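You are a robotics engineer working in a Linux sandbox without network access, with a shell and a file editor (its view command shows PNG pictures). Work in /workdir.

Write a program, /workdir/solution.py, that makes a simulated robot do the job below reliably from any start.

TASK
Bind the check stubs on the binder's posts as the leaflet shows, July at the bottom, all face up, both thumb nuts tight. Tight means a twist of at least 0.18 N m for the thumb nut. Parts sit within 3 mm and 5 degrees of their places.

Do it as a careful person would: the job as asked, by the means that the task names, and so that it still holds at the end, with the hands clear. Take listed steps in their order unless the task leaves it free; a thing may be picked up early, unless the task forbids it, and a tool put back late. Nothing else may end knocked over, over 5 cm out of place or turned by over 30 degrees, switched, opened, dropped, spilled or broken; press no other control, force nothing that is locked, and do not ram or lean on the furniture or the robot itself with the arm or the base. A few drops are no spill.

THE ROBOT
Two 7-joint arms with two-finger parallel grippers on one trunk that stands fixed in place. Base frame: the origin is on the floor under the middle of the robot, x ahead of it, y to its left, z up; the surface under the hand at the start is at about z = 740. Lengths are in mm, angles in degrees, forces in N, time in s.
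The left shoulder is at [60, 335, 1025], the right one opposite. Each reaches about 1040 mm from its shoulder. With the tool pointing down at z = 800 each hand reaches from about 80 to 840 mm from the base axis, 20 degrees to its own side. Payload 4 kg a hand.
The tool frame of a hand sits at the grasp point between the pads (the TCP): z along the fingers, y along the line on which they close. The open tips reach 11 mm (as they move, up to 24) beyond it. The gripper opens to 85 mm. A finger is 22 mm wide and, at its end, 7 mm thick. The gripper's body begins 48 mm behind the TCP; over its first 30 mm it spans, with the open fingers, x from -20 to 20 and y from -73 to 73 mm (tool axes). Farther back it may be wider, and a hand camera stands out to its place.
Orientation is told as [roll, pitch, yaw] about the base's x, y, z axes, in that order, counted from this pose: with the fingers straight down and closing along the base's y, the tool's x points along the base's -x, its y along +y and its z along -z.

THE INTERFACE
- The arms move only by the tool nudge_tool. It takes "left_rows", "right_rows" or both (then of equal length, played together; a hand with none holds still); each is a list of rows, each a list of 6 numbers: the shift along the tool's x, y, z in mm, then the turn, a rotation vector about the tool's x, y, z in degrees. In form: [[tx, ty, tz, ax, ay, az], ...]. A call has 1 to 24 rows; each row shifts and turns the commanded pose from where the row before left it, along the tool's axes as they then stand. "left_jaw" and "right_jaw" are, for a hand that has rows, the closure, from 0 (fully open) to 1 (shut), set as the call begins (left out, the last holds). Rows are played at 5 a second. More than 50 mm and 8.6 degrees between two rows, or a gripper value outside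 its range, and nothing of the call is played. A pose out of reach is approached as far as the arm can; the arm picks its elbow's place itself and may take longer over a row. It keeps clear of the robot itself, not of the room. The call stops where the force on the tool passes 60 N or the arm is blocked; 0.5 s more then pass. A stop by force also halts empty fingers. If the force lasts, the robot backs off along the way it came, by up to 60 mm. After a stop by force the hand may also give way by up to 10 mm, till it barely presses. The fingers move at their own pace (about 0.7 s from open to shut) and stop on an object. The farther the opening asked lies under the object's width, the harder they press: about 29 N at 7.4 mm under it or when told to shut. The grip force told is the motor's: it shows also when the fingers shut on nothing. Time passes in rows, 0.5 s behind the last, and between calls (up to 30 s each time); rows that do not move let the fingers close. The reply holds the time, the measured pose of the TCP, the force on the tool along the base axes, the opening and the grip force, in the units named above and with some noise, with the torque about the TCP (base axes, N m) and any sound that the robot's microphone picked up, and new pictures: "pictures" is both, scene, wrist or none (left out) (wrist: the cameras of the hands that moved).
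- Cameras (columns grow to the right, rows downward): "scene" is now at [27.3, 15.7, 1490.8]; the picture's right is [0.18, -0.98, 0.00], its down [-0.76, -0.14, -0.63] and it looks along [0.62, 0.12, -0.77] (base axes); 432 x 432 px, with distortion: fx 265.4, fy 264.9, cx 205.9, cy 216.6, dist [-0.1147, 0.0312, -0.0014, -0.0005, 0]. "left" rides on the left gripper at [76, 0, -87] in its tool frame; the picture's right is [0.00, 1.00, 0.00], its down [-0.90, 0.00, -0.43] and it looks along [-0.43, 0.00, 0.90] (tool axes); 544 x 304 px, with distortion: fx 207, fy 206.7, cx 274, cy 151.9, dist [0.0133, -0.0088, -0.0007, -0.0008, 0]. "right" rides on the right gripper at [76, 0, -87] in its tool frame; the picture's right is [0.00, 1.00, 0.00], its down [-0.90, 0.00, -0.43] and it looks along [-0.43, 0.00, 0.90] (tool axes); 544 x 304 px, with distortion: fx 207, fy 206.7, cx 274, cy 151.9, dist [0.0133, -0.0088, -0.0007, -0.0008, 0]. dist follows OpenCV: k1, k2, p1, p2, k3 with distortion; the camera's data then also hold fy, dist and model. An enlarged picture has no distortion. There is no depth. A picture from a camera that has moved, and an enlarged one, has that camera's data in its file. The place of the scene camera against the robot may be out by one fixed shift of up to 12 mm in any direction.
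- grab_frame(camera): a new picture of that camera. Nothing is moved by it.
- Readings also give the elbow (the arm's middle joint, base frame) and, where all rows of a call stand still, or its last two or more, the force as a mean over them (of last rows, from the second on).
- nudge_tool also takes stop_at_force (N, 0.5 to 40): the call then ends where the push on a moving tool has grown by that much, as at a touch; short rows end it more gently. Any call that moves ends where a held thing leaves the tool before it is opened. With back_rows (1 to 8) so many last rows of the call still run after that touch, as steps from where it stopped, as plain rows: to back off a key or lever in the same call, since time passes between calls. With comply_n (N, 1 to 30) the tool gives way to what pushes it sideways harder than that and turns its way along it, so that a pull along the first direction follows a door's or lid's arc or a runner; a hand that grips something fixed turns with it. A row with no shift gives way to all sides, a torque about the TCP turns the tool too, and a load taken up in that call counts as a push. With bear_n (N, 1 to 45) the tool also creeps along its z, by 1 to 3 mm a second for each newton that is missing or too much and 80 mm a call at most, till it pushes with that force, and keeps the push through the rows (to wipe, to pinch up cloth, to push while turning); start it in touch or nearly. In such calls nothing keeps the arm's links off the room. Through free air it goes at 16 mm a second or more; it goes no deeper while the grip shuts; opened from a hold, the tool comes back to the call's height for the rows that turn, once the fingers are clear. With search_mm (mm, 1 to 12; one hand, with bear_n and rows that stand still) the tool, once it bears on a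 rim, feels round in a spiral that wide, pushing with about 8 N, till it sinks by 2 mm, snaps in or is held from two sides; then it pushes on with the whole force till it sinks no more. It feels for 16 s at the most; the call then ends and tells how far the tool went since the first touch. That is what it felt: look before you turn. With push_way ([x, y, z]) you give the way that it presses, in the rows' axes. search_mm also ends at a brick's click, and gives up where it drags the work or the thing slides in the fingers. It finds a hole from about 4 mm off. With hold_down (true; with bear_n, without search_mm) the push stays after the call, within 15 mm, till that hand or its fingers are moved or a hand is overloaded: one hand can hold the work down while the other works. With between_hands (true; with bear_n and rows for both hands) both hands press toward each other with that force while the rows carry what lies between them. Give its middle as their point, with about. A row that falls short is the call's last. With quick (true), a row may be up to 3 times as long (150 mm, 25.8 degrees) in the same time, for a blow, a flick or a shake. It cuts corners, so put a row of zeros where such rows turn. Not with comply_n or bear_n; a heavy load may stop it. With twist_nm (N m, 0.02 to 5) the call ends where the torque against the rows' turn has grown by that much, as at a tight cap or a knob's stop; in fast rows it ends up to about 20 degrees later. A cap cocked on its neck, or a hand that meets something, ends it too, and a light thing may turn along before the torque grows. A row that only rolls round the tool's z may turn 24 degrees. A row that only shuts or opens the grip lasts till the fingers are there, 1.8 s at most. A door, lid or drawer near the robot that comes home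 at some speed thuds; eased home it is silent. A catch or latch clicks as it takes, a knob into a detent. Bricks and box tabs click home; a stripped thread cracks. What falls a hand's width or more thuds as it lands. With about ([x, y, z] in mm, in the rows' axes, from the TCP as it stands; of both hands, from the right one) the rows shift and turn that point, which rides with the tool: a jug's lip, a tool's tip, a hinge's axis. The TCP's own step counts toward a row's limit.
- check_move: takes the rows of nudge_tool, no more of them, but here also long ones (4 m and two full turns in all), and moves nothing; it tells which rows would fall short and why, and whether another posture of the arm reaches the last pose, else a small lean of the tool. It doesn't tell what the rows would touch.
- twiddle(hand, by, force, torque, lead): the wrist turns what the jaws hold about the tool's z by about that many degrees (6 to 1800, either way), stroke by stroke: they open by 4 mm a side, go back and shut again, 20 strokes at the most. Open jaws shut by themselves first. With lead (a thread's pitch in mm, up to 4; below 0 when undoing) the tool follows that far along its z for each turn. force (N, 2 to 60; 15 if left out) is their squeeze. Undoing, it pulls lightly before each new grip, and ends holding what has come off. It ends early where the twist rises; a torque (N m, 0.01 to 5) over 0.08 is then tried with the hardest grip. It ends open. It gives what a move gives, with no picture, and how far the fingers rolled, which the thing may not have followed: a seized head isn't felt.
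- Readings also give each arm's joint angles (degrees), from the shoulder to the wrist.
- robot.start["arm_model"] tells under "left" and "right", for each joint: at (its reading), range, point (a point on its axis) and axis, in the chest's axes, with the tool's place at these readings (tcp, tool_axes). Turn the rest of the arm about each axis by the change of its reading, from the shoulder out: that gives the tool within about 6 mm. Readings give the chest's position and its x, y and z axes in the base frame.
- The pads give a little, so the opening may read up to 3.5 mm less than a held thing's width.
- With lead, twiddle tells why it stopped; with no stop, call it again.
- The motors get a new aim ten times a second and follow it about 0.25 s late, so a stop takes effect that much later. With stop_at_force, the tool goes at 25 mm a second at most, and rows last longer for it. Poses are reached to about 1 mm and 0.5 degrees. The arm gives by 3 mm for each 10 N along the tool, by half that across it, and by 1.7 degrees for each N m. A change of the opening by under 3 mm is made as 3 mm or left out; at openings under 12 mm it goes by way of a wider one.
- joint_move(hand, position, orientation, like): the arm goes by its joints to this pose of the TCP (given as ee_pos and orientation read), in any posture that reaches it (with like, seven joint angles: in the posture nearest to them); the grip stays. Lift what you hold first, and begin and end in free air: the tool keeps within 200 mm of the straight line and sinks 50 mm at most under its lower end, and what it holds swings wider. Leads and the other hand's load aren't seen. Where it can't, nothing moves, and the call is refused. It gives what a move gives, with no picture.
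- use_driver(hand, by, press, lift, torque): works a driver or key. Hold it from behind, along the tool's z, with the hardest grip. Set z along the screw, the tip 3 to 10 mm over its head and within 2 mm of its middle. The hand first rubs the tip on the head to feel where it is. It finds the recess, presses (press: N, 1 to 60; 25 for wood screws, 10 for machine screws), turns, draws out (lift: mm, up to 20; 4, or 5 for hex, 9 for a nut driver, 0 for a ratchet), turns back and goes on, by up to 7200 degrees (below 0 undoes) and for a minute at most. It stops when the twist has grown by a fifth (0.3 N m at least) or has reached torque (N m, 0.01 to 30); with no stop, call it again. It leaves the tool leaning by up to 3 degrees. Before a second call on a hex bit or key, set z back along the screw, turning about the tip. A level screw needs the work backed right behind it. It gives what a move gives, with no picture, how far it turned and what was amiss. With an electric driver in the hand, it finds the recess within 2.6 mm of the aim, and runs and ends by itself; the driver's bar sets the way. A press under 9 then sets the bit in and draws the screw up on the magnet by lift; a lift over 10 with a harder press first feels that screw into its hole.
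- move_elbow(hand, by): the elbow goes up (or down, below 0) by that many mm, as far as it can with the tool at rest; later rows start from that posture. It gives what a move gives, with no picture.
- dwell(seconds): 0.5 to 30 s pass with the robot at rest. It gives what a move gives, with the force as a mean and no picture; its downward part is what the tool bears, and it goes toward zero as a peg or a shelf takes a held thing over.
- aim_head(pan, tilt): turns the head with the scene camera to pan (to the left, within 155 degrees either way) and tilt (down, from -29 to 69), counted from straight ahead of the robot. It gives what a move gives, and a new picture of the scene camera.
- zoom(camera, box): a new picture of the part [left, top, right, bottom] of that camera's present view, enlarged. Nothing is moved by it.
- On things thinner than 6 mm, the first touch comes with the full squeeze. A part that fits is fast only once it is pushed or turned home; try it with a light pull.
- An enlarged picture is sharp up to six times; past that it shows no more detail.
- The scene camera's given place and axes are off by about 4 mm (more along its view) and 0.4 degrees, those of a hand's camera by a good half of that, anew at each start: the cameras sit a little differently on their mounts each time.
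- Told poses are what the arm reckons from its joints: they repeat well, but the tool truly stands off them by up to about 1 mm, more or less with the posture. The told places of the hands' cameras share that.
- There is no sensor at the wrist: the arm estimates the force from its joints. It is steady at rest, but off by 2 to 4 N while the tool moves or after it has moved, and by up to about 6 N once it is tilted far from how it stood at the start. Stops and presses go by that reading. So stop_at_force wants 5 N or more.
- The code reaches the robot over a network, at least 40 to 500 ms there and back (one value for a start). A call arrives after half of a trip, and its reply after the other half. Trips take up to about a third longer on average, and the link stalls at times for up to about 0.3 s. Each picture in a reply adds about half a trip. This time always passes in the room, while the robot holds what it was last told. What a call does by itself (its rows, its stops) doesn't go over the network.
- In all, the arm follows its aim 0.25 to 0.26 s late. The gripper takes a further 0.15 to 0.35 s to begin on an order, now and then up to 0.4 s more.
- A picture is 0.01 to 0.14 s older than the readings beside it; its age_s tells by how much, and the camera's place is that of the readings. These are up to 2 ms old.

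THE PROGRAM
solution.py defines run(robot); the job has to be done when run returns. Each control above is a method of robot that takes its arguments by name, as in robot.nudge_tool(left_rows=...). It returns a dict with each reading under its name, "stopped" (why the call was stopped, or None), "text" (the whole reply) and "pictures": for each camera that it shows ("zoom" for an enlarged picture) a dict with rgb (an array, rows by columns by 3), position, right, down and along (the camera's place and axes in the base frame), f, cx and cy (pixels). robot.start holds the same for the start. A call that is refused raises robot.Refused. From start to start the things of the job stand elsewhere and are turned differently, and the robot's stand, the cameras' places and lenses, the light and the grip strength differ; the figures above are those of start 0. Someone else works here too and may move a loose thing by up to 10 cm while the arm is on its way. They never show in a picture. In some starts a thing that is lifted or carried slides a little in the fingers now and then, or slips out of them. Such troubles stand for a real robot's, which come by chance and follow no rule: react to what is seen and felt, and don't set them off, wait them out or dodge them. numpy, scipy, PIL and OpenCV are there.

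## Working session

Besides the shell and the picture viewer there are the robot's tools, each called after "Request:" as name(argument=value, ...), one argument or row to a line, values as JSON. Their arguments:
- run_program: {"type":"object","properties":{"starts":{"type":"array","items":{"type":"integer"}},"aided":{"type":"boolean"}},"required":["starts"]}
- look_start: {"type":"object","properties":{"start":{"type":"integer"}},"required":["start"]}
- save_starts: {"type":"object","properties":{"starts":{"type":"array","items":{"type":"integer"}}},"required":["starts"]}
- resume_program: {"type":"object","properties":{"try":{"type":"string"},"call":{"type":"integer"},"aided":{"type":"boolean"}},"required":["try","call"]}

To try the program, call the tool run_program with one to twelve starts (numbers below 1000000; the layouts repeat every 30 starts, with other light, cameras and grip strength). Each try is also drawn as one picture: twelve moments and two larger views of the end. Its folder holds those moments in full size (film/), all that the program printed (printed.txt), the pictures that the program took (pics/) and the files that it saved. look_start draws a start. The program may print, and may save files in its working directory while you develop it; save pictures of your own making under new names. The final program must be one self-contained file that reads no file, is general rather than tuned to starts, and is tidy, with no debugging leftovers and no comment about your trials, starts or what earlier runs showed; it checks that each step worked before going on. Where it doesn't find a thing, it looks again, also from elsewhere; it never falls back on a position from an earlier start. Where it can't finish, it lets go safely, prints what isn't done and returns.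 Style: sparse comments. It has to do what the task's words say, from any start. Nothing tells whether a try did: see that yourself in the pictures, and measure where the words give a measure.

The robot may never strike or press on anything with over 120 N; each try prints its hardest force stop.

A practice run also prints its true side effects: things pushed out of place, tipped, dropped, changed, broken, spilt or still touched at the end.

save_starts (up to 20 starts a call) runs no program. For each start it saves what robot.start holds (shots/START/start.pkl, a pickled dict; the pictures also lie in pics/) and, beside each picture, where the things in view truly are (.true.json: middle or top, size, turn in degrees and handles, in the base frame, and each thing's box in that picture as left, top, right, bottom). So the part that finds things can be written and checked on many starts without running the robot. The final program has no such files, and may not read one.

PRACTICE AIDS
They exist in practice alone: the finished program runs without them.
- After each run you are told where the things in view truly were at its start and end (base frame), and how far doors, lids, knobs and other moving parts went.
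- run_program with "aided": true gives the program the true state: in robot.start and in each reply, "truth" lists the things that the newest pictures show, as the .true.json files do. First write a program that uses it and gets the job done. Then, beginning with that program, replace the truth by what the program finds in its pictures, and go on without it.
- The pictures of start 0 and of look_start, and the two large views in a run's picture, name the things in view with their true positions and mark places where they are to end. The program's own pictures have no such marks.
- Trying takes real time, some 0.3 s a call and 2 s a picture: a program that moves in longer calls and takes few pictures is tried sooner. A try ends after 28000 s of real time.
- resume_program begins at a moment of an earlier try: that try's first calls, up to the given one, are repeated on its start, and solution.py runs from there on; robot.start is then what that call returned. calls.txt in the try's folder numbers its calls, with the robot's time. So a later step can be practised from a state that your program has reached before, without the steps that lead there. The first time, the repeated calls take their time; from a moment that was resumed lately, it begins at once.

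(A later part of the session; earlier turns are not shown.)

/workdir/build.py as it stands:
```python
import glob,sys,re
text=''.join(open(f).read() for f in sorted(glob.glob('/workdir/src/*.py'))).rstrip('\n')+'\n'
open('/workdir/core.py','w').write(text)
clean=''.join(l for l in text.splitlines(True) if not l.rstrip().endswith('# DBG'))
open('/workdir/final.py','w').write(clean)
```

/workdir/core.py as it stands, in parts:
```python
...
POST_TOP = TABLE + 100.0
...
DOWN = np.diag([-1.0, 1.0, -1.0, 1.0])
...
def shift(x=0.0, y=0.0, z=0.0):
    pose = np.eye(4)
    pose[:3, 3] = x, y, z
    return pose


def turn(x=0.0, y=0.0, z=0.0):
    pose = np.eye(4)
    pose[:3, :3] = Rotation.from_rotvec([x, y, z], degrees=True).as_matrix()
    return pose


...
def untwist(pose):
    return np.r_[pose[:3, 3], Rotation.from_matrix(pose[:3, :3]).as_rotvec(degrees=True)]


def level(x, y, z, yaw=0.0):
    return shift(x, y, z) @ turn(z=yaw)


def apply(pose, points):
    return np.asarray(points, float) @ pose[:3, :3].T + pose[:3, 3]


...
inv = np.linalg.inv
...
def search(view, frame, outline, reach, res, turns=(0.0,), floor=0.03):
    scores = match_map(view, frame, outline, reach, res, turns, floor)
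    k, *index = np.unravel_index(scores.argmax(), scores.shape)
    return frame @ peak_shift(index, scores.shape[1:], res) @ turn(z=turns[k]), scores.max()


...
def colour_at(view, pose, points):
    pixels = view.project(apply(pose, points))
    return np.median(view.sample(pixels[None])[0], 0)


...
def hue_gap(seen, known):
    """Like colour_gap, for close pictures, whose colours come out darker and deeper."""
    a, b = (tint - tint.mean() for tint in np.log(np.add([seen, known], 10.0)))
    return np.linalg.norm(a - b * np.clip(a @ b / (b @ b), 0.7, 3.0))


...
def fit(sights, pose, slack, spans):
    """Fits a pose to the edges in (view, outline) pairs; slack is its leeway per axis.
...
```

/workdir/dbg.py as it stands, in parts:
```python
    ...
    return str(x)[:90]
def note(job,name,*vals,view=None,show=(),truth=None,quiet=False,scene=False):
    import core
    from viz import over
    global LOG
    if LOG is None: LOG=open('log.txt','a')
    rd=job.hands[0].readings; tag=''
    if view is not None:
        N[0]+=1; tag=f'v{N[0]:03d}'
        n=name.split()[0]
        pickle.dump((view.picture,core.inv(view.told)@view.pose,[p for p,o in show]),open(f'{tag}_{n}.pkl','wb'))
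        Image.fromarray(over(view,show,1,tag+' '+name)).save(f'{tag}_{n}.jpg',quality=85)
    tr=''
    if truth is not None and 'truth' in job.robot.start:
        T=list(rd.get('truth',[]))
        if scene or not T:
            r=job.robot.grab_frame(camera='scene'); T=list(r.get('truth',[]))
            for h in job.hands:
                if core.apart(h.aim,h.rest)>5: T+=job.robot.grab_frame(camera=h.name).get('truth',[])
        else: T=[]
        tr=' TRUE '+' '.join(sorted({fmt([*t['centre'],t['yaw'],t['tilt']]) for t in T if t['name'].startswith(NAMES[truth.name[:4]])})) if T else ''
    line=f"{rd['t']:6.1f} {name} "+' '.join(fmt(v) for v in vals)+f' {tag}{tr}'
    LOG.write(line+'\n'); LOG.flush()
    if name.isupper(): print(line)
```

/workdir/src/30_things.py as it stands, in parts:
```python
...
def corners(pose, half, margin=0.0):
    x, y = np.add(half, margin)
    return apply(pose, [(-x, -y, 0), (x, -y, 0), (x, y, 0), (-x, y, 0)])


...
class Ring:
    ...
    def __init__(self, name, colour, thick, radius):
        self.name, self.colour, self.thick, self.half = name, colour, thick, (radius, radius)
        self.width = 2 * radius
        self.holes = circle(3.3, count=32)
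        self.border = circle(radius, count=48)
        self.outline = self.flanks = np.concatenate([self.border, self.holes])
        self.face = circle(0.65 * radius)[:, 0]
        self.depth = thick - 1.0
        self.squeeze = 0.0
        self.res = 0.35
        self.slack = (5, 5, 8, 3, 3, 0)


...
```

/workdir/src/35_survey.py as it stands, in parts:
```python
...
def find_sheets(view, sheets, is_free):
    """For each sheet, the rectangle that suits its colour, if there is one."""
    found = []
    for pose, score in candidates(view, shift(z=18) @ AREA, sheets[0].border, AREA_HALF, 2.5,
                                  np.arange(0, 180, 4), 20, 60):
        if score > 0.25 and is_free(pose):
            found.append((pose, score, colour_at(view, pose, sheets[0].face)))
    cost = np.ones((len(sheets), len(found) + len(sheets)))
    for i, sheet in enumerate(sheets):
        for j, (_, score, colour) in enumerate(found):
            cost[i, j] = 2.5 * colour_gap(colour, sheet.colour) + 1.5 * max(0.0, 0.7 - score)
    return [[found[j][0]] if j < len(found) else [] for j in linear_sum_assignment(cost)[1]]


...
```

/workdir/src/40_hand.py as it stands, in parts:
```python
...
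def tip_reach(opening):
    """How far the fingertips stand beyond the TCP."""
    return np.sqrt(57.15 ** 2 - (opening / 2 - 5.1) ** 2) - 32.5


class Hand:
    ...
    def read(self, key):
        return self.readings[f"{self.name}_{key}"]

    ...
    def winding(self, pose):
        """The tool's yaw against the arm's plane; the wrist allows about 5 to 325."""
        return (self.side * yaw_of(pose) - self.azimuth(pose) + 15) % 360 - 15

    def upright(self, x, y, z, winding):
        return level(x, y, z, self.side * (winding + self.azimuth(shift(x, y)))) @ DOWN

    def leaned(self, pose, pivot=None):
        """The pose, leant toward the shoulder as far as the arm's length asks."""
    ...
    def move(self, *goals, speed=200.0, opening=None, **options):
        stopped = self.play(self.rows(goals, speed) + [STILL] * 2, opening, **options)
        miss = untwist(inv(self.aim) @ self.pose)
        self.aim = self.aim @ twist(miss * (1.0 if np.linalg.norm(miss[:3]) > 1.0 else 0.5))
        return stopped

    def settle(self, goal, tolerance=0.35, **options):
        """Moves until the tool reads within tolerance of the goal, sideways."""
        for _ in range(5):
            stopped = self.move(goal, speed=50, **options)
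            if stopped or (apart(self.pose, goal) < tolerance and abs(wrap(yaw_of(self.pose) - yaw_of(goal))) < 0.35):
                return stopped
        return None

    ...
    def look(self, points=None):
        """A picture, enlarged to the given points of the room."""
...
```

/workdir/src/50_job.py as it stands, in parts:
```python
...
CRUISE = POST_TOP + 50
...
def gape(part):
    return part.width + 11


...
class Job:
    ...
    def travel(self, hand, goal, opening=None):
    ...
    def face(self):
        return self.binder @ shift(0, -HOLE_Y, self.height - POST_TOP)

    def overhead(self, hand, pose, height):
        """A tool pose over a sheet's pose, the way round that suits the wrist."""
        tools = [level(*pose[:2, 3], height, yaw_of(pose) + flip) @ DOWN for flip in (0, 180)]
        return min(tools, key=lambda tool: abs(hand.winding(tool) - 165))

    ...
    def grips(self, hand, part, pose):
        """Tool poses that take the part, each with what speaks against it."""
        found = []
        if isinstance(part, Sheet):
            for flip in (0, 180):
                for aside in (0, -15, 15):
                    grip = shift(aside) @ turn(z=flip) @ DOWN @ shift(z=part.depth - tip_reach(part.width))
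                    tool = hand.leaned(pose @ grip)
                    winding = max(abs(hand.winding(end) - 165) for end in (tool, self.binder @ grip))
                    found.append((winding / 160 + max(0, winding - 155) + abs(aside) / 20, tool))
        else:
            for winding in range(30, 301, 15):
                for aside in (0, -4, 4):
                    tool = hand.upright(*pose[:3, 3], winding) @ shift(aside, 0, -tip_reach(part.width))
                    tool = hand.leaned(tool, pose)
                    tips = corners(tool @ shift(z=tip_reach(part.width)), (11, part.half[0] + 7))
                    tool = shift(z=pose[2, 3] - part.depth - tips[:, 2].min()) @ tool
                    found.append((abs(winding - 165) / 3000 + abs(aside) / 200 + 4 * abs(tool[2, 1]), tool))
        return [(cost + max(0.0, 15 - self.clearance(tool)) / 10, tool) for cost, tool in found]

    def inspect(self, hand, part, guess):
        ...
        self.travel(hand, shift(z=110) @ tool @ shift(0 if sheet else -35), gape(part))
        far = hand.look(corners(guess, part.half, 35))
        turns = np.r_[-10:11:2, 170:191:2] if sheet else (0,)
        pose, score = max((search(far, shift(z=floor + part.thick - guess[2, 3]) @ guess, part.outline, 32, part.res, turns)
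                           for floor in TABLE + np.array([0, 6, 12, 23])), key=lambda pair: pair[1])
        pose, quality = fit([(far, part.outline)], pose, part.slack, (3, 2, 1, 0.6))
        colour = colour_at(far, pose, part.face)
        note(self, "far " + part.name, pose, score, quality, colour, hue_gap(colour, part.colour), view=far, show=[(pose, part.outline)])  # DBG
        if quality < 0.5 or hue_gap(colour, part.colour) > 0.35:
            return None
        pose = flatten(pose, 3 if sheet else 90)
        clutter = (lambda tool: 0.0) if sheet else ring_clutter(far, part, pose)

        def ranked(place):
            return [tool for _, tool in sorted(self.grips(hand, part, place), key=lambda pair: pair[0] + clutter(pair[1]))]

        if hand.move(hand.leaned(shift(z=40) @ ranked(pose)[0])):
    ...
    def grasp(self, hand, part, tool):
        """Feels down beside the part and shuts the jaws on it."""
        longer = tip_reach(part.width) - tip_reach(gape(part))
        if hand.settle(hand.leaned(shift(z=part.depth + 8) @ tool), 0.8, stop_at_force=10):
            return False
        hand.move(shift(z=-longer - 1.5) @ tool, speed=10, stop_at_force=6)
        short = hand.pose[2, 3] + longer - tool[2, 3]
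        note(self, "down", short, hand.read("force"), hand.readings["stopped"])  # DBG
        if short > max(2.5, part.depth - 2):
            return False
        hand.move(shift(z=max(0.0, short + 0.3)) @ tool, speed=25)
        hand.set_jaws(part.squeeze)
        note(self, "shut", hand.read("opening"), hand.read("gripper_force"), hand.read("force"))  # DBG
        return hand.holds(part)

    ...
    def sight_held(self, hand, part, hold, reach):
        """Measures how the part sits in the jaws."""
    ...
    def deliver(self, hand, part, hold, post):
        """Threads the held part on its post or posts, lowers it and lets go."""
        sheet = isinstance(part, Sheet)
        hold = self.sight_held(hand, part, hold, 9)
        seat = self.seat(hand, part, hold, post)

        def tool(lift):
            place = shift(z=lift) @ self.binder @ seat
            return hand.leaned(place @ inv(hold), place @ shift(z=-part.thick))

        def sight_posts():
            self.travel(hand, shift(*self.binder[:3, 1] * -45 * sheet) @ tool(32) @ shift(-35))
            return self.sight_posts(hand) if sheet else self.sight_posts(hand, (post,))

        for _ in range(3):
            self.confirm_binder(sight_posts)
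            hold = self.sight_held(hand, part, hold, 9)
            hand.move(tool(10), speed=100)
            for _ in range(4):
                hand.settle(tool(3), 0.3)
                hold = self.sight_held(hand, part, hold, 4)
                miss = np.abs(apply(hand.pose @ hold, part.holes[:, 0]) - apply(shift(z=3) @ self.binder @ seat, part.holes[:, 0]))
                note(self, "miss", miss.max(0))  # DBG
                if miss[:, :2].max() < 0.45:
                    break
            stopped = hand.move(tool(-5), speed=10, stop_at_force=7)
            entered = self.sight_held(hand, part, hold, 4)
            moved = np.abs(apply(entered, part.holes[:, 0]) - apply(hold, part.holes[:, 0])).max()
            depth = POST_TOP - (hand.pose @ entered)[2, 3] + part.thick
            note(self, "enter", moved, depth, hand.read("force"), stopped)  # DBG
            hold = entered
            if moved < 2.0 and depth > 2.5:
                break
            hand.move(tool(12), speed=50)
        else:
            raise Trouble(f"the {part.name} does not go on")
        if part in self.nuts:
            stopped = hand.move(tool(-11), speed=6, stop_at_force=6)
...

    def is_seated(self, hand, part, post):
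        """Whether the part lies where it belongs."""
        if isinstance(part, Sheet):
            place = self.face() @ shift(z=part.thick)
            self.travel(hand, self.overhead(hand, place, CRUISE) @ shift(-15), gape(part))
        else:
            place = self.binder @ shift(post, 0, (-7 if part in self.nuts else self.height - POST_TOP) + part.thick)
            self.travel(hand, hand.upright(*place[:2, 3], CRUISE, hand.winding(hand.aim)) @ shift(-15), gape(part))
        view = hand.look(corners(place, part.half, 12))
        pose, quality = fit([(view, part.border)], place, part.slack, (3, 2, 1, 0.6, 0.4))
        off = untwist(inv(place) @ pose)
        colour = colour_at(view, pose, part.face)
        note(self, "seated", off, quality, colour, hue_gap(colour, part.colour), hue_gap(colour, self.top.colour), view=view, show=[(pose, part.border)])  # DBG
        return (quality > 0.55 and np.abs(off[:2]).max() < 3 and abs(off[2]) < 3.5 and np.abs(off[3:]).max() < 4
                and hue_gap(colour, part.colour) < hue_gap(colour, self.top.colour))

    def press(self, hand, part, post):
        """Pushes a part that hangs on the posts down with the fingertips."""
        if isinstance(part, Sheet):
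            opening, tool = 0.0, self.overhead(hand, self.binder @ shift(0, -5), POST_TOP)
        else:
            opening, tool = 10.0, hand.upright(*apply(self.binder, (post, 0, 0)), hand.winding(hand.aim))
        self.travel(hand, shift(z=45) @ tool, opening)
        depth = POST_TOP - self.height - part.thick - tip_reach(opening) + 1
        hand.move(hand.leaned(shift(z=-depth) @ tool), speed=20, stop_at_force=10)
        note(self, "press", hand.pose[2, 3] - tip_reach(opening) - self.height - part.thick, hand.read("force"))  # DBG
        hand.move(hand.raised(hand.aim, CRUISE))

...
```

View /workdir/pics/a.png

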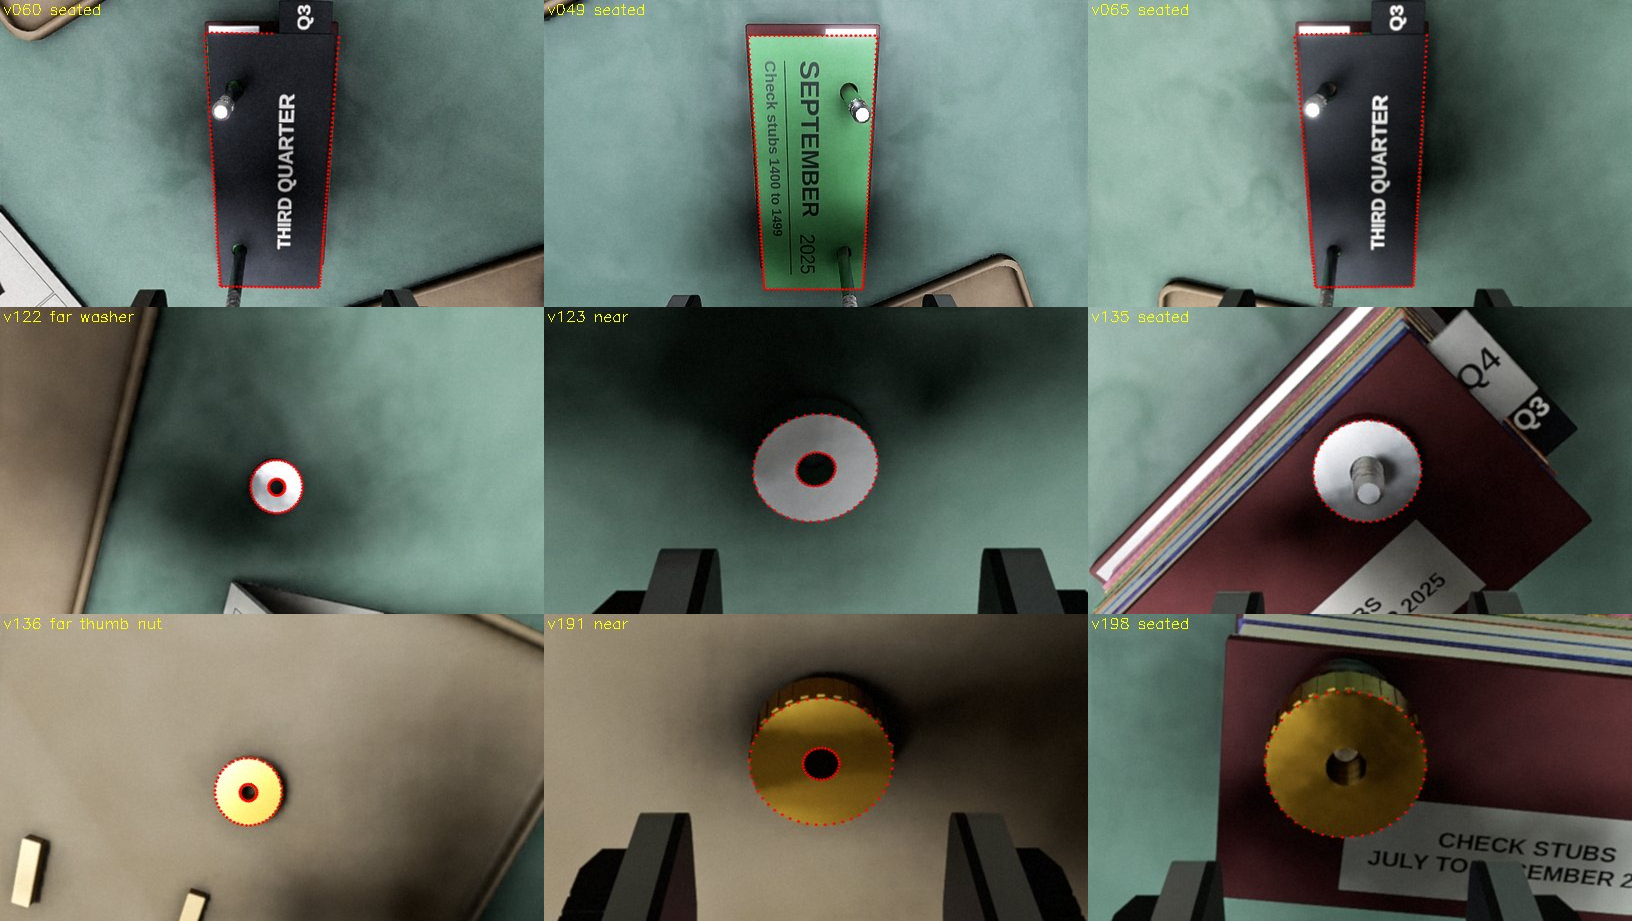

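```bash
cd /workdir && ls -l --time-style=full-iso runs/026_start0/v00[12]*.jpg runs/026_start18/v00[12]*.jpg runs/026_start0/log.txt runs/026_start18/log.txt | awk '{print $7,$9}'; python3 - <<'EOF'
p='/workdir/src/50_job.py'
s=open(p).read()
# colour check only for sheets
s=s.replace("        if quality < 0.5 or hue_gap(colour, part.colour) > 0.35:","        if quality < 0.5 or sheet and hue_gap(colour, part.colour) > 0.25:")
# ring grips
s=s.replace('''                for aside in (0, -4, 4):
                    tool = hand.upright(*pose[:3, 3], winding) @ shift(aside, 0, -tip_reach(part.width))
                    tool = hand.leaned(tool, pose)
                    tips = corners(tool @ shift(z=tip_reach(part.width)), (11, part.half[0] + 7))
                    tool = shift(z=pose[2, 3] - part.depth - tips[:, 2].min()) @ tool
                    found.append((abs(winding - 165) / 3000 + abs(aside) / 200 + 4 * abs(tool[2, 1]), tool))''',
'''                tips = hand.leaned(hand.upright(*pose[:3, 3], winding) @ back, pose) @ inv(back)
                lowest = corners(tips, (11, part.half[0] + 7))[:, 2].min()
                for aside in (0, -4, 4):
                    slid = tips @ shift(aside + np.clip(25 * tips[2, 0], -4, 4))
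                    tool = shift(z=pose[2, 3] - part.depth - lowest + tips[2, 3] - slid[2, 3]) @ slid @ back
                    found.append((abs(winding - 165) / 3000 + abs(aside) / 100 + 4 * abs(tool[2, 1]), tool))''')
s=s.replace('''        found = []
        if isinstance(part, Sheet):''','''        found, back = [], shift(z=-tip_reach(part.width))
        if isinstance(part, Sheet):''')
s=s.replace("grip = shift(aside) @ turn(z=flip) @ DOWN @ shift(z=part.depth - tip_reach(part.width))","grip = level(aside, 0, -part.depth, flip) @ DOWN @ back")
s=s.replace("        if hand.settle(hand.leaned(shift(z=part.depth + 8) @ tool), 0.8, stop_at_force=10):","        if hand.move(hand.leaned(shift(z=part.depth + 8) @ tool), speed=60):")
s=s.replace("        hand.move(shift(z=-longer - 1.5) @ tool, speed=10, stop_at_force=6)","        hand.move(shift(z=-longer - 1.5) @ tool, speed=12, stop_at_force=6)")
s=s.replace("        if short > max(2.5, part.depth - 2):","        if short > max(3.0, part.depth - 2.5):")
# deliver
s=s.replace('''        hold = self.sight_held(hand, part, hold, 9)
        seat = self.seat''','''        seat = self.seat''')
a=s.index("            hand.move(tool(10), speed=100)"); b=s.index("            stopped = hand.move(tool(-5)")
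s=s[:a]+'''            hand.move(tool(15), tool(5), speed=80)
            hold = self.sight_held(hand, part, hold, 4)
            miss = np.abs(apply(hand.pose @ hold, part.holes[:, 0]) - apply(shift(z=5) @ self.binder @ seat, part.holes[:, 0])).max(0)
            note(self, "miss", miss)  # DBG
            if miss[:2].max() > 1.0:
                hand.move(tool(3), speed=25)
'''+s[b:]
s=s.replace('''            note(self, "enter", moved, depth, hand.read("force"), stopped)  # DBG''','''            note(self, "enter", moved, depth, untwist(inv(self.binder @ seat) @ hand.pose @ entered), hand.read("force"), stopped)  # DBG''')
# seated
a=s.index("    def is_seated"); b=s.index("    def press")
s=s[:a]+'''    def is_seated(self, hand, part, post):
        """Whether the part lies where it belongs."""
        sheet = isinstance(part, Sheet)
        if sheet:
            place = self.face() @ shift(z=part.thick)
            self.travel(hand, self.overhead(hand, place, CRUISE) @ shift(-15), gape(part))
        else:
            place = self.binder @ shift(post, 0, (-7 if part in self.nuts else self.height - POST_TOP) + part.thick)
            self.travel(hand, hand.upright(*place[:2, 3], CRUISE, hand.winding(hand.aim)), gape(part))
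        view = hand.look(corners(place, part.half, 12))
        slack = (2, 2, 2, 0, 0, 2) if sheet else (2, 2, 0, 0, 0, 0)
        pose, quality = fit([(view, part.border)], place, slack, (1.5, 1, 0.6, 0.5) if sheet else (3, 2, 1, 0.6))
        off = untwist(inv(place) @ pose)
        colour = colour_at(view, pose, part.face)
        note(self, "seated", off, quality, colour, hue_gap(colour, part.colour), hue_gap(colour, self.top.colour), view=view, show=[(pose, part.border)])  # DBG
        return quality > 0.6 and np.abs(off).max() < 2.5 and hue_gap(colour, part.colour) < hue_gap(colour, self.top.colour)

'''+s[b:]
open(p,'w').write(s)

p='/workdir/src/30_things.py'
s=open(p).read()
s=s.replace("self.depth = thick - 1.0","self.depth = min(thick + 1.0, 12.5)")
open(p,'w').write(s)

p='/workdir/src/35_survey.py'
s=open(p).read()
s=s.replace('''            found.append((pose, score, colour_at(view, pose, sheets[0].face)))''','''            pose = max(pose, pose @ turn(z=180), key=lambda way: search(view, way, sheets[0].holes, 4, 1.0)[1])
            found.append((pose, score, colour_at(view, pose, sheets[0].face)))''')
open(p,'w').write(s)

p='/workdir/src/40_hand.py'
s=open(p).read()
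s=s.replace('''        miss = untwist(inv(self.aim) @ self.pose)
''','''        miss = untwist(inv(self.aim) @ self.pose)
        if np.abs(miss).max() > 2.5 or stopped: note(self, "missed", goals[-1], self.winding(goals[-1]), miss, self.read("joint angles"), text=True)  # DBG
''')
open(p,'w').write(s)

p='/workdir/dbg.py'
s=open(p).read()
s=s.replace("quiet=False,scene=False):","quiet=False,scene=False,text=False):")
s=s.replace("rd=job.hands[0].readings; tag=''","rd=job.readings if hasattr(job,'readings') else job.hands[0].readings; tag=''")
s=s.replace("    LOG.write(line","    if text: line+=' | '+' | '.join(l for l in rd['text'].split('\\n') if l and not l.startswith(('left_','right_','chest','head','t:','truth')))[:330]\n    LOG.write(line")
open(p,'w').write(s)
EOF
python3 build.py
```

```text
18:18:32.327449780 runs/026_start0/log.txt
18:14:34.616578104 runs/026_start0/v001_binder.jpg
18:14:37.515439876 runs/026_start0/v002_sight.jpg
18:29:06.911476545 runs/026_start18/log.txt
18:14:34.800160775 runs/026_start18/v001_binder.jpg
18:14:38.074881508 runs/026_start18/v002_sight.jpg
```

Request:
run_program(
  starts=[0,18,29,3],
  aided=true,
)

```text
start 0: the program ran to its end; ended at 793 s after 447 calls; force stops 0; side effects: none; picture: runs/027_start0/film.png
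truly, at the start (base frame, mm): binder back middle [516.0, 87.0, 790.0], turned -113.0 degrees; july stub bundle middle [473.0, -256.0, 757.0], turned -84.0 degrees; august stub bundle middle [368.0, 445.0, 757.0], turned -91.0 degrees; september stub bundle middle [371.0, -108.0, 757.0], turned -88.0 degrees; third quarter divider middle [457.0, 283.0, 753.0], turned -88.0 degrees; october stub bundle middle [460.0, 443.0, 757.0], turned -90.0 degrees; november stub bundle middle [381.0, -262.0, 757.0], turned -87.0 degrees; december stub bundle middle [365.0, 291.0, 757.0], turned -94.0 degrees; fourth quarter divider middle [464.0, -108.0, 753.0], turned -84.0 degrees; binder cover middle [552.0, 441.0, 754.0], turned -91.0 degrees; post washer middle [555.0, 354.0, 747.0], turned 99.0 degrees; post washer middle [591.0, 381.0, 747.0], turned -2.0 degrees; thumb nut middle [556.0, -117.0, 751.0], turned 94.0 degrees; thumb nut middle [559.0, -239.0, 751.0], turned -163.0 degrees; right stub tray middle [468.0, -182.0, 746.0], turned -86.0 degrees; left stub tray middle [458.0, 363.0, 746.0], turned -91.0 degrees
truly, at the end (base frame, mm): binder back middle [517.0, 87.0, 790.0], turned -114.0 degrees; july stub bundle middle [518.0, 88.0, 753.0], turned -114.0 degrees; august stub bundle middle [517.0, 88.0, 764.0], turned -114.0 degrees; september stub bundle middle [518.0, 88.0, 775.0], turned -114.0 degrees; third quarter divider middle [516.0, 82.0, 782.0], turned -114.0 degrees; october stub bundle middle [517.0, 87.0, 788.0], turned -114.0 degrees; november stub bundle middle [517.0, 88.0, 799.0], turned -114.0 degrees; december stub bundle middle [517.0, 88.0, 810.0], turned -114.0 degrees; fourth quarter divider middle [515.0, 83.0, 816.0], turned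 -113.0 degrees; binder cover middle [517.0, 88.0, 819.0], turned -114.0 degrees; post washer middle [548.0, 118.0, 824.0], turned 75.0 degrees; post washer middle [516.0, 45.0, 825.0], turned -39.0 degrees; thumb nut middle [516.0, 44.0, 840.0], turned 109.0 degrees; thumb nut middle [548.0, 117.0, 834.0], turned 137.0 degrees; right stub tray middle [468.0, -182.0, 746.0], turned -86.0 degrees; binder leaflet middle [771.0, 78.0, 873.0], turned -85.0 degrees
Not done: the thumb nut is not on its post

start 18: the program ran to its end; ended at 548 s after 353 calls; force stops 0; side effects: none; picture: runs/027_start18/film.png
truly, at the start (base frame, mm): binder back middle [665.0, -1.0, 790.0], turned -74.0 degrees; july stub bundle middle [607.0, -358.0, 757.0], turned -93.0 degrees; august stub bundle middle [528.0, 350.0, 757.0], turned -90.0 degrees; september stub bundle middle [527.0, -197.0, 757.0], turned -97.0 degrees; third quarter divider middle [620.0, 190.0, 753.0], turned -87.0 degrees; october stub bundle middle [620.0, 350.0, 757.0], turned -89.0 degrees; november stub bundle middle [515.0, -350.0, 757.0], turned -96.0 degrees; december stub bundle middle [528.0, 196.0, 757.0], turned -93.0 degrees; fourth quarter divider middle [619.0, -210.0, 753.0], turned -93.0 degrees; binder cover middle [712.0, 350.0, 754.0], turned -90.0 degrees; post washer middle [829.0, 258.0, 743.0], turned -89.0 degrees; post washer middle [723.0, 182.0, 747.0], turned 158.0 degrees; thumb nut middle [707.0, -196.0, 751.0], turned 72.0 degrees; thumb nut middle [669.0, -328.0, 751.0], turned -169.0 degrees; right stub tray middle [612.0, -284.0, 746.0], turned -95.0 degrees; left stub tray middle [620.0, 270.0, 746.0], turned -90.0 degrees
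truly, at the end (base frame, mm): binder back middle [665.0, -1.0, 790.0], turned -74.0 degrees; july stub bundle middle [665.0, 0.0, 753.0], turned -74.0 degrees; august stub bundle middle [665.0, -1.0, 764.0], turned -75.0 degrees; september stub bundle middle [665.0, -1.0, 775.0], turned -74.0 degrees; october stub bundle middle [664.0, 0.0, 788.0], turned -75.0 degrees; november stub bundle middle [665.0, -2.0, 799.0], turned -74.0 degrees; december stub bundle middle [664.0, -1.0, 810.0], turned -75.0 degrees; binder cover middle [664.0, -1.0, 820.0], turned -74.0 degrees; post washer middle [859.0, 257.0, 743.0], turned -118.0 degrees; thumb nut middle [669.0, -328.0, 751.0], turned -169.0 degrees; left stub tray middle [621.0, 270.0, 746.0], turned -90.0 degrees; binder leaflet middle [945.0, 12.0, 873.0], turned -84.0 degrees; right stub tray middle [612.0, -284.0, 746.0], turned -95.0 degrees
Trying again: no grip on the washer
 432.9 TROUBLE   TRUE [669.0 42.0 825.0 130.0 0] [838.0 260.0 743.0 -86.0 0]
Trying again: no grip on the washer
 448.5 TROUBLE   TRUE [669.0 42.0 825.0 130.0 0] [838.0 260.0 743.0 -87.0 0]
Trying again: no grip on the washer
 465.8 TROUBLE   TRUE [669.0 42.0 825.0 130.0 0] [847.0 263.0 743.0 -86.0 1]
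Trying again: no grip on the washer
 480.6 TROUBLE   TRUE [669.0 42.0 825.0 130.0 0] [847.0 263.0 743.0 -87.0 0]
Trying again: no grip on the washer
 508.2 TROUBLE   TRUE [669.0 42.0 825.0 130.0 0] [854.0 266.0 743.0 -88.0 0]
Trying again: no grip on the washer
 523.1 TROUBLE   TRUE [669.0 42.0 825.0 130.0 0] [855.0 266.0 743.0 -88.0 0]
Trying again: the washer slipped out
 542.9 TROUBLE   TRUE [669.0 42.0 825.0 130.0 0] [859.0 257.0 743.0 -118.0 0]
Not done: the washer could not be put on

start 29: the program ran to its end; ended at 687 s after 383 calls; force stops 0; side effects: none; picture: runs/027_start29/film.png
truly, at the start (base frame, mm): binder back middle [551.0, -110.0, 790.0], turned 78.0 degrees; july stub bundle middle [520.0, -444.0, 757.0], turned -88.0 degrees; august stub bundle middle [426.0, 222.0, 757.0], turned -89.0 degrees; september stub bundle middle [428.0, -290.0, 757.0], turned -92.0 degrees; third quarter divider middle [521.0, 64.0, 753.0], turned -86.0 degrees; october stub bundle middle [518.0, 224.0, 757.0], turned -88.0 degrees; november stub bundle middle [428.0, -444.0, 757.0], turned -91.0 degrees; december stub bundle middle [429.0, 68.0, 757.0], turned -92.0 degrees; fourth quarter divider middle [520.0, -296.0, 753.0], turned -88.0 degrees; binder cover middle [610.0, 225.0, 754.0], turned -89.0 degrees; post washer middle [636.0, 87.0, 747.0], turned 138.0 degrees; post washer middle [824.0, 121.0, 743.0], turned 36.0 degrees; thumb nut middle [607.0, -334.0, 751.0], turned 105.0 degrees; thumb nut middle [640.0, -470.0, 751.0], turned -6.0 degrees; right stub tray middle [520.0, -370.0, 746.0], turned -90.0 degrees; left stub tray middle [519.0, 144.0, 746.0], turned -89.0 degrees
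truly, at the end (base frame, mm): binder back middle [551.0, -111.0, 790.0], turned 78.0 degrees; july stub bundle middle [552.0, -110.0, 753.0], turned 78.0 degrees; august stub bundle middle [551.0, -111.0, 764.0], turned 78.0 degrees; september stub bundle middle [551.0, -111.0, 775.0], turned 78.0 degrees; october stub bundle middle [552.0, -111.0, 788.0], turned 78.0 degrees; november stub bundle middle [550.0, -111.0, 799.0], turned 77.0 degrees; december stub bundle middle [551.0, -110.0, 810.0], turned 78.0 degrees; binder cover middle [551.0, -111.0, 820.0], turned 78.0 degrees; post washer middle [939.0, 121.0, 743.0], turned 61.0 degrees; thumb nut middle [607.0, -334.0, 751.0], turned 105.0 degrees; thumb nut middle [640.0, -470.0, 751.0], turned -6.0 degrees; binder leaflet middle [879.0, -149.0, 873.0], turned -88.0 degrees; right stub tray middle [520.0, -370.0, 746.0], turned -90.0 degrees; left stub tray middle [519.0, 144.0, 746.0], turned -89.0 degrees
Trying again: no grip on the washer
 534.7 TROUBLE   TRUE [527.0 -146.0 825.0 117.0 0] [833.0 117.0 743.0 32.0 0]
Trying again: no grip on the washer
 554.2 TROUBLE   TRUE [527.0 -146.0 825.0 117.0 0] [840.0 117.0 743.0 52.0 0]
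Trying again: no grip on the washer
 573.2 TROUBLE   TRUE [527.0 -146.0 825.0 117.0 0] [845.0 114.0 743.0 38.0 1]
Trying again: no grip on the washer
 593.0 TROUBLE   TRUE [527.0 -146.0 825.0 117.0 0] [852.0 113.0 743.0 59.0 0]
Trying again: no grip on the washer
 611.4 TROUBLE   TRUE [527.0 -146.0 825.0 117.0 0] [862.0 110.0 743.0 51.0 0]
Trying again: no grip on the washer
 629.0 TROUBLE   TRUE [527.0 -146.0 825.0 117.0 0] [939.0 121.0 743.0 61.0 0]
Trying again: no grip on the washer
 681.7 TROUBLE   TRUE [527.0 -146.0 825.0 117.0 0] [939.0 121.0 743.0 61.0 0]
Not done: the washer could not be put on

start 3: the program ran to its end; ended at 689 s after 481 calls; force stops 0; side effects: none; picture: runs/027_start3/film.png
truly, at the start (base frame, mm): binder back middle [550.0, 42.0, 790.0], turned -162.0 degrees; july stub bundle middle [565.0, -318.0, 757.0], turned -94.0 degrees; august stub bundle middle [486.0, 392.0, 757.0], turned -89.0 degrees; september stub bundle middle [489.0, -155.0, 757.0], turned -98.0 degrees; third quarter divider middle [580.0, 234.0, 753.0], turned -86.0 degrees; october stub bundle middle [578.0, 394.0, 757.0], turned -88.0 degrees; november stub bundle middle [474.0, -309.0, 757.0], turned -97.0 degrees; december stub bundle middle [488.0, 238.0, 757.0], turned -92.0 degrees; fourth quarter divider middle [580.0, -171.0, 753.0], turned -94.0 degrees; binder cover middle [670.0, 395.0, 754.0], turned -89.0 degrees; post washer middle [713.0, 388.0, 747.0], turned -172.0 degrees; post washer middle [666.0, 182.0, 747.0], turned 2.0 degrees; thumb nut middle [679.0, -170.0, 751.0], turned -78.0 degrees; thumb nut middle [636.0, -372.0, 751.0], turned -121.0 degrees; right stub tray middle [573.0, -244.0, 746.0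], turned -96.0 degrees; left stub tray middle [579.0, 314.0, 746.0], turned -89.0 degrees
truly, at the end (base frame, mm): binder back middle [549.0, 41.0, 790.0], turned -161.0 degrees; august stub bundle middle [550.0, 41.0, 766.0], turned -162.0 degrees; september stub bundle middle [550.0, 41.0, 777.0], turned -161.0 degrees; october stub bundle middle [578.0, 394.0, 757.0], turned -88.0 degrees; november stub bundle middle [474.0, -309.0, 757.0], turned -97.0 degrees; december stub bundle middle [488.0, 238.0, 757.0], turned -92.0 degrees; fourth quarter divider middle [580.0, -171.0, 753.0], turned -94.0 degrees; binder cover middle [670.0, 395.0, 754.0], turned -89.0 degrees; thumb nut middle [679.0, -170.0, 751.0], turned -78.0 degrees; thumb nut middle [636.0, -372.0, 751.0], turned -121.0 degrees; left stub tray middle [579.0, 314.0, 746.0], turned -89.0 degrees; right stub tray middle [573.0, -244.0, 746.0], turned -96.0 degrees
Trying again: the July stubs is not in place
 122.7 TROUBLE   TRUE [549.0 41.0 753.0 -162.0 0]
Trying again: the third quarter divider is not to be seen
 447.6 TROUBLE   TRUE [544.0 40.0 760.0 -162.0 0]
Trying again: the third quarter divider is not to be seen
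 549.8 TROUBLE   TRUE [544.0 40.0 760.0 -162.0 0]
Trying again: no grip on the third quarter divider
 583.4 TROUBLE   TRUE [544.0 40.0 760.0 -162.0 0]
Trying again: no grip on the third quarter divider
 599.1 TROUBLE   TRUE [544.0 40.0 760.0 -162.0 0]
Trying again: no grip on the third quarter divider
 620.1 TROUBLE   TRUE [544.0 40.0 760.0 -162.0 0]
Trying again: no grip on the third quarter divider
 668.7 TROUBLE   TRUE [544.0 40.0 760.0 -162.0 0]
Trying again: no grip on the third quarter divider
 684.4 TROUBLE   TRUE [544.0 40.0 760.0 -162.0 0]
Not done: the third quarter divider could not be put on
```

```bash
cd /workdir; for s in 0 18 29 3; do ls -l --time-style=full-iso runs/027_start$s/v001*.jpg runs/027_start$s/log.txt | awk '{printf "%s ", substr($7,1,8)}'; echo; done; echo; grep -v " tip " runs/027_start18/log.txt | cut -c1-330 | awk '$1>415 && $1<470' ; echo; grep -v " tip " runs/027_start0/log.txt | cut -c1-200 | awk '$1>560'
```

```text
18:43:21 18:32:15 
18:37:13 18:32:15 
18:38:09 18:32:18 
18:38:37 18:32:15 

 422.8 far washer [828.8 259.4 751.5 -0.00 1.05] 0.94 0.91 [236.1 236.6 238.1] 0.03 v100
 424.6 near [829.5 258.7 746.5 -0.01 1.04] 0.88 0.81 v101
 429.3 down 1.07 [-1.70 1.90 4.10] - 
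 432.9 shut 0.00 15.2 [-3.10 0.70 6.60] 
 432.9 TROUBLE   TRUE [669.0 42.0 825.0 130.0 0] [838.0 260.0 743.0 -86.0 0]
 439.9 far washer [837.2 261.1 751.6 -0.01 1.36] 0.95 0.80 [249.5 249.2 250.8] 0.03 v102
 441.7 near [838.3 260.6 746.7 -0.02 0.85] 0.86 0.81 v103
 445.7 missed [834.1 261.0 781.8 84.5 10.00] 90.0 [-0.16 0.92 -26.7 4.13 3.40 178.7] [3.90 82.1 6.10 2.00 -9.00 88.2 -89.3]  | left hand out of reach, approached as far as the arm can: row 2 (row 2: joint 4 at its end (1 is at the shoulder); short by 2.0 mm and 7.0 degrees) | left joints allow a turn about the tool's z of: [260.
 448.5 missed [834.1 261.0 764.5 84.5 10.00] 90.0 [-0.33 2.04 -40.0 -3.17 -4.11 -170.6] [4.20 82.4 6.40 1.90 -8.40 88.7 -79.2]  | left joints allow a turn about the tool's z of: [250.0, -80.0]
 448.5 down 37.6 [-1.20 2.40 -0.10] - 
 448.5 TROUBLE   TRUE [669.0 42.0 825.0 130.0 0] [838.0 260.0 743.0 -87.0 0]
 455.6 far washer [837.1 261.5 751.9 -0.02 0.28] 0.94 0.84 [210.2 210.1 213.8] 0.02 v104
 457.5 near [838.6 260.6 746.3 -0.03 1.25] 0.84 0.79 v105
 462.2 missed [836.9 255.4 764.6 -65.1 10.0] 300.8 [-0.91 0.66 -2.78 -0.10 0.04 0.27] [7.10 79.6 14.0 15.5 -14.1 75.3 -117.6]  | left joints allow a turn about the tool's z of: [300.0, -60.0]
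 462.2 down 1.42 [-0.90 2.30 2.50] - 
 465.8 shut 0.00 15.4 [-2.10 0.00 5.90] 
 465.8 TROUBLE   TRUE [669.0 42.0 825.0 130.0 0] [847.0 263.0 743.0 -86.0 1]

 566.3 missed [546.4 116.6 859.5 -84.2 0.00] 300.0 [-0.31 0.62 6.70 0.20 -0.20 0.12] [39.5 42.7 27.9 85.1 -22.3 57.9 -101.6]  | left joints allow a turn about the tool's z of: [340.0, -100.0]
 579.1 stroke 810 0.03 2.30 29.2 [11.9 24.2] - 
 587.8 missed [546.4 116.6 858.8 -84.2 0.00] 300.0 [0.47 -0.11 8.95 -0.20 0.20 -0.18] [39.8 42.7 27.8 85.7 -21.9 56.9 -102.3]  | left joints allow a turn about the tool's z of: [340.0, -100.0]
 600.8 stroke 1080 0.04 0.70 29.0 [9.80 24.2] - 
 609.3 missed [546.4 116.6 858.0 -84.2 0.00] 300.0 [0.49 -0.30 5.30 -0.10 -0.20 0.12] [39.3 42.4 27.3 85.6 -21.7 57.2 -102.1]  | left joints allow a turn about the tool's z of: [340.0, -100.0]
 622.2 stroke 1350 0.02 0.70 28.9 [10.4 24.2] - 
 630.9 missed [546.4 116.6 857.2 -84.2 0.00] 300.0 [-0.80 0.47 6.85 0.30 -0.10 -0.08] [39.1 42.8 27.0 85.0 -21.6 57.6 -102.4]  | left joints allow a turn about the tool's z of: [340.0, -100.0]
 646.7 stroke 1620 0.01 1.10 28.9 [10.1 24.2] - 
 655.2 missed [546.4 116.6 856.5 -84.2 0.00] 300.0 [-0.22 -0.28 4.80 0.00 -0.10 0.42] [39.0 42.4 26.7 85.4 -21.3 57.2 -102.2]  | left joints allow a turn about the tool's z of: [340.0, -100.0]
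 668.2 stroke 1890 0.03 0.70 28.6 [10.4 24.2] - 
 671.7 missed [546.4 116.6 855.8 95.8 0.00] 120.0 [0.02 0.26 6.45 -0.40 -0.00 0.02] [11.7 43.2 -20.5 83.8 16.6 56.3 47.8]  | left joints allow a turn about the tool's z of: [160.0, -280.0]
 681.2 stroke 1980 0.02 0.30 29.3 [8.30 24.2] - 
 684.7 missed [546.4 116.6 855.5 95.8 0.00] 120.0 [-0.14 -0.16 5.40 0.10 -0.30 0.02] [12.1 42.9 -20.1 84.0 16.8 56.1 47.5]  | left joints allow a turn about the tool's z of: [160.0, -280.0]
 692.9 stroke 2070 0.08 0.40 28.6 [9.40 24.2] - 
 695.1 missed [546.4 116.6 855.2 50.8 0.00] 75.0 [0.02 -0.21 4.95 0.00 -0.10 0.02] [5.80 45.3 -31.7 83.9 26.2 58.2 85.4]  | left joints allow a turn about the tool's z of: [110.0, -320.0]
 701.5 stroke 2097 0.03 0.20 28.8 [10.8 24.2] - 
 705.0 missed [546.4 116.6 855.2 113.8 0.00] 138.0 [-0.22 0.62 5.77 -0.10 0.10 -0.28] [14.5 42.2 -15.5 84.4 12.4 55.1 32.6]  | left joints allow a turn about the tool's z of: [180.0, -260.0]
 713.0 stroke 2187 0.15 0.40 28.4 [10.8 24.2] - 
 714.3 missed [546.4 116.6 855.0 23.8 0.00] 48.0 [-0.26 -0.27 6.20 0.10 -0.00 -0.08] [2.40 47.3 -38.3 83.8 31.7 59.8 108.3]  | left joints allow a turn about the tool's z of: [80.0, -350.0]
 721.3 stroke 2214 0.17 0.20 29.1 [13.4 24.6] - 
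 723.5 missed [546.4 116.6 855.0 41.8 0.00] 66.0 [0.23 0.27 6.20 -0.10 -0.10 0.32] [4.70 46.0 -33.8 84.0 28.0 58.6 93.3]  | left joints allow a turn about the tool's z of: [100.0, -330.0]
 730.1 stroke 2241 0.19 0.10 28.8 [10.3 24.6] - 
 732.4 missed [546.4 116.6 855.0 59.8 0.00] 84.0 [0.12 0.11 6.60 0.10 0.10 0.02] [6.90 44.8 -29.2 84.2 24.0 57.2 78.1]  | left joints allow a turn about the tool's z of: [120.0, -310.0]
 739.0 stroke 2268 0.18 0.30 28.3 [10.3 24.6] - 
 740.3 missed [546.4 116.6 855.0 32.8 0.00] 57.0 [0.13 0.27 5.20 0.10 -0.10 0.02] [3.60 46.4 -35.9 84.0 29.7 59.0 100.8]  | left joints allow a turn about the tool's z of: [90.0, -340.0]
 748.3 stroke 2295 0.23 2.20 29.0 [7.40 26.1] - 
 749.6 missed [546.4 116.6 855.0 5.82 0.00] 30.0 [0.28 -0.22 4.50 0.10 -0.10 -0.08] [0.50 48.5 -42.5 83.7 35.1 61.4 123.8]  | left joints allow a turn about the tool's z of: [70.0, -360.0]
 757.3 stroke 2303 0.21 0.70 29.1 [9.20 26.1] - 
 759.6 missed [546.4 116.6 855.0 42.8 0.00] 67.0 [0.09 0.57 4.80 -0.00 0.10 0.12] [4.80 45.8 -33.4 83.9 27.4 58.6 92.7]  | left joints allow a turn about the tool's z of: [100.0, -330.0]
 766.0 stroke 2311 0.00 0.80 28.7 [10.0 25.4] - 
 767.3 missed [546.4 116.6 855.0 34.8 0.00] 59.0 [-0.30 -0.88 4.40 0.00 0.10 -0.08] [3.90 46.4 -35.3 83.5 29.0 59.4 99.3]  | left joints allow a turn about the tool's z of: [100.0, -340.0]
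 777.3 stroke 2319 -0.08 0.90 29.3 [10.4 24.6] - 
 778.5 missed [546.4 116.6 855.0 26.8 0.00] 51.0 [0.20 -0.73 6.00 -0.30 -0.30 0.12] [3.50 47.0 -37.0 83.7 31.1 59.8 105.8]  | left joints allow a turn about the tool's z of: [90.0, -350.0]
 784.7 stroke 2327 0.29 0.90 28.8 [11.6 25.0] - 
 787.4 missed [515.8 86.3 916.5 66.5 0.00] 95.2 [-0.03 0.40 5.70 0.00 0.20 -0.05] [10.6 38.5 -29.7 82.9 19.9 63.9 69.7]  | left joints allow a turn about the tool's z of: [130.0, -310.0]
 787.4 sight [516.6 87.5 821.5 65.7 0.00] 0.43 0.77 v123
 793.0 nut [2.97 -4.13 -6.29 0.00 0.00 0.00] 837.7 0.39 v124
```

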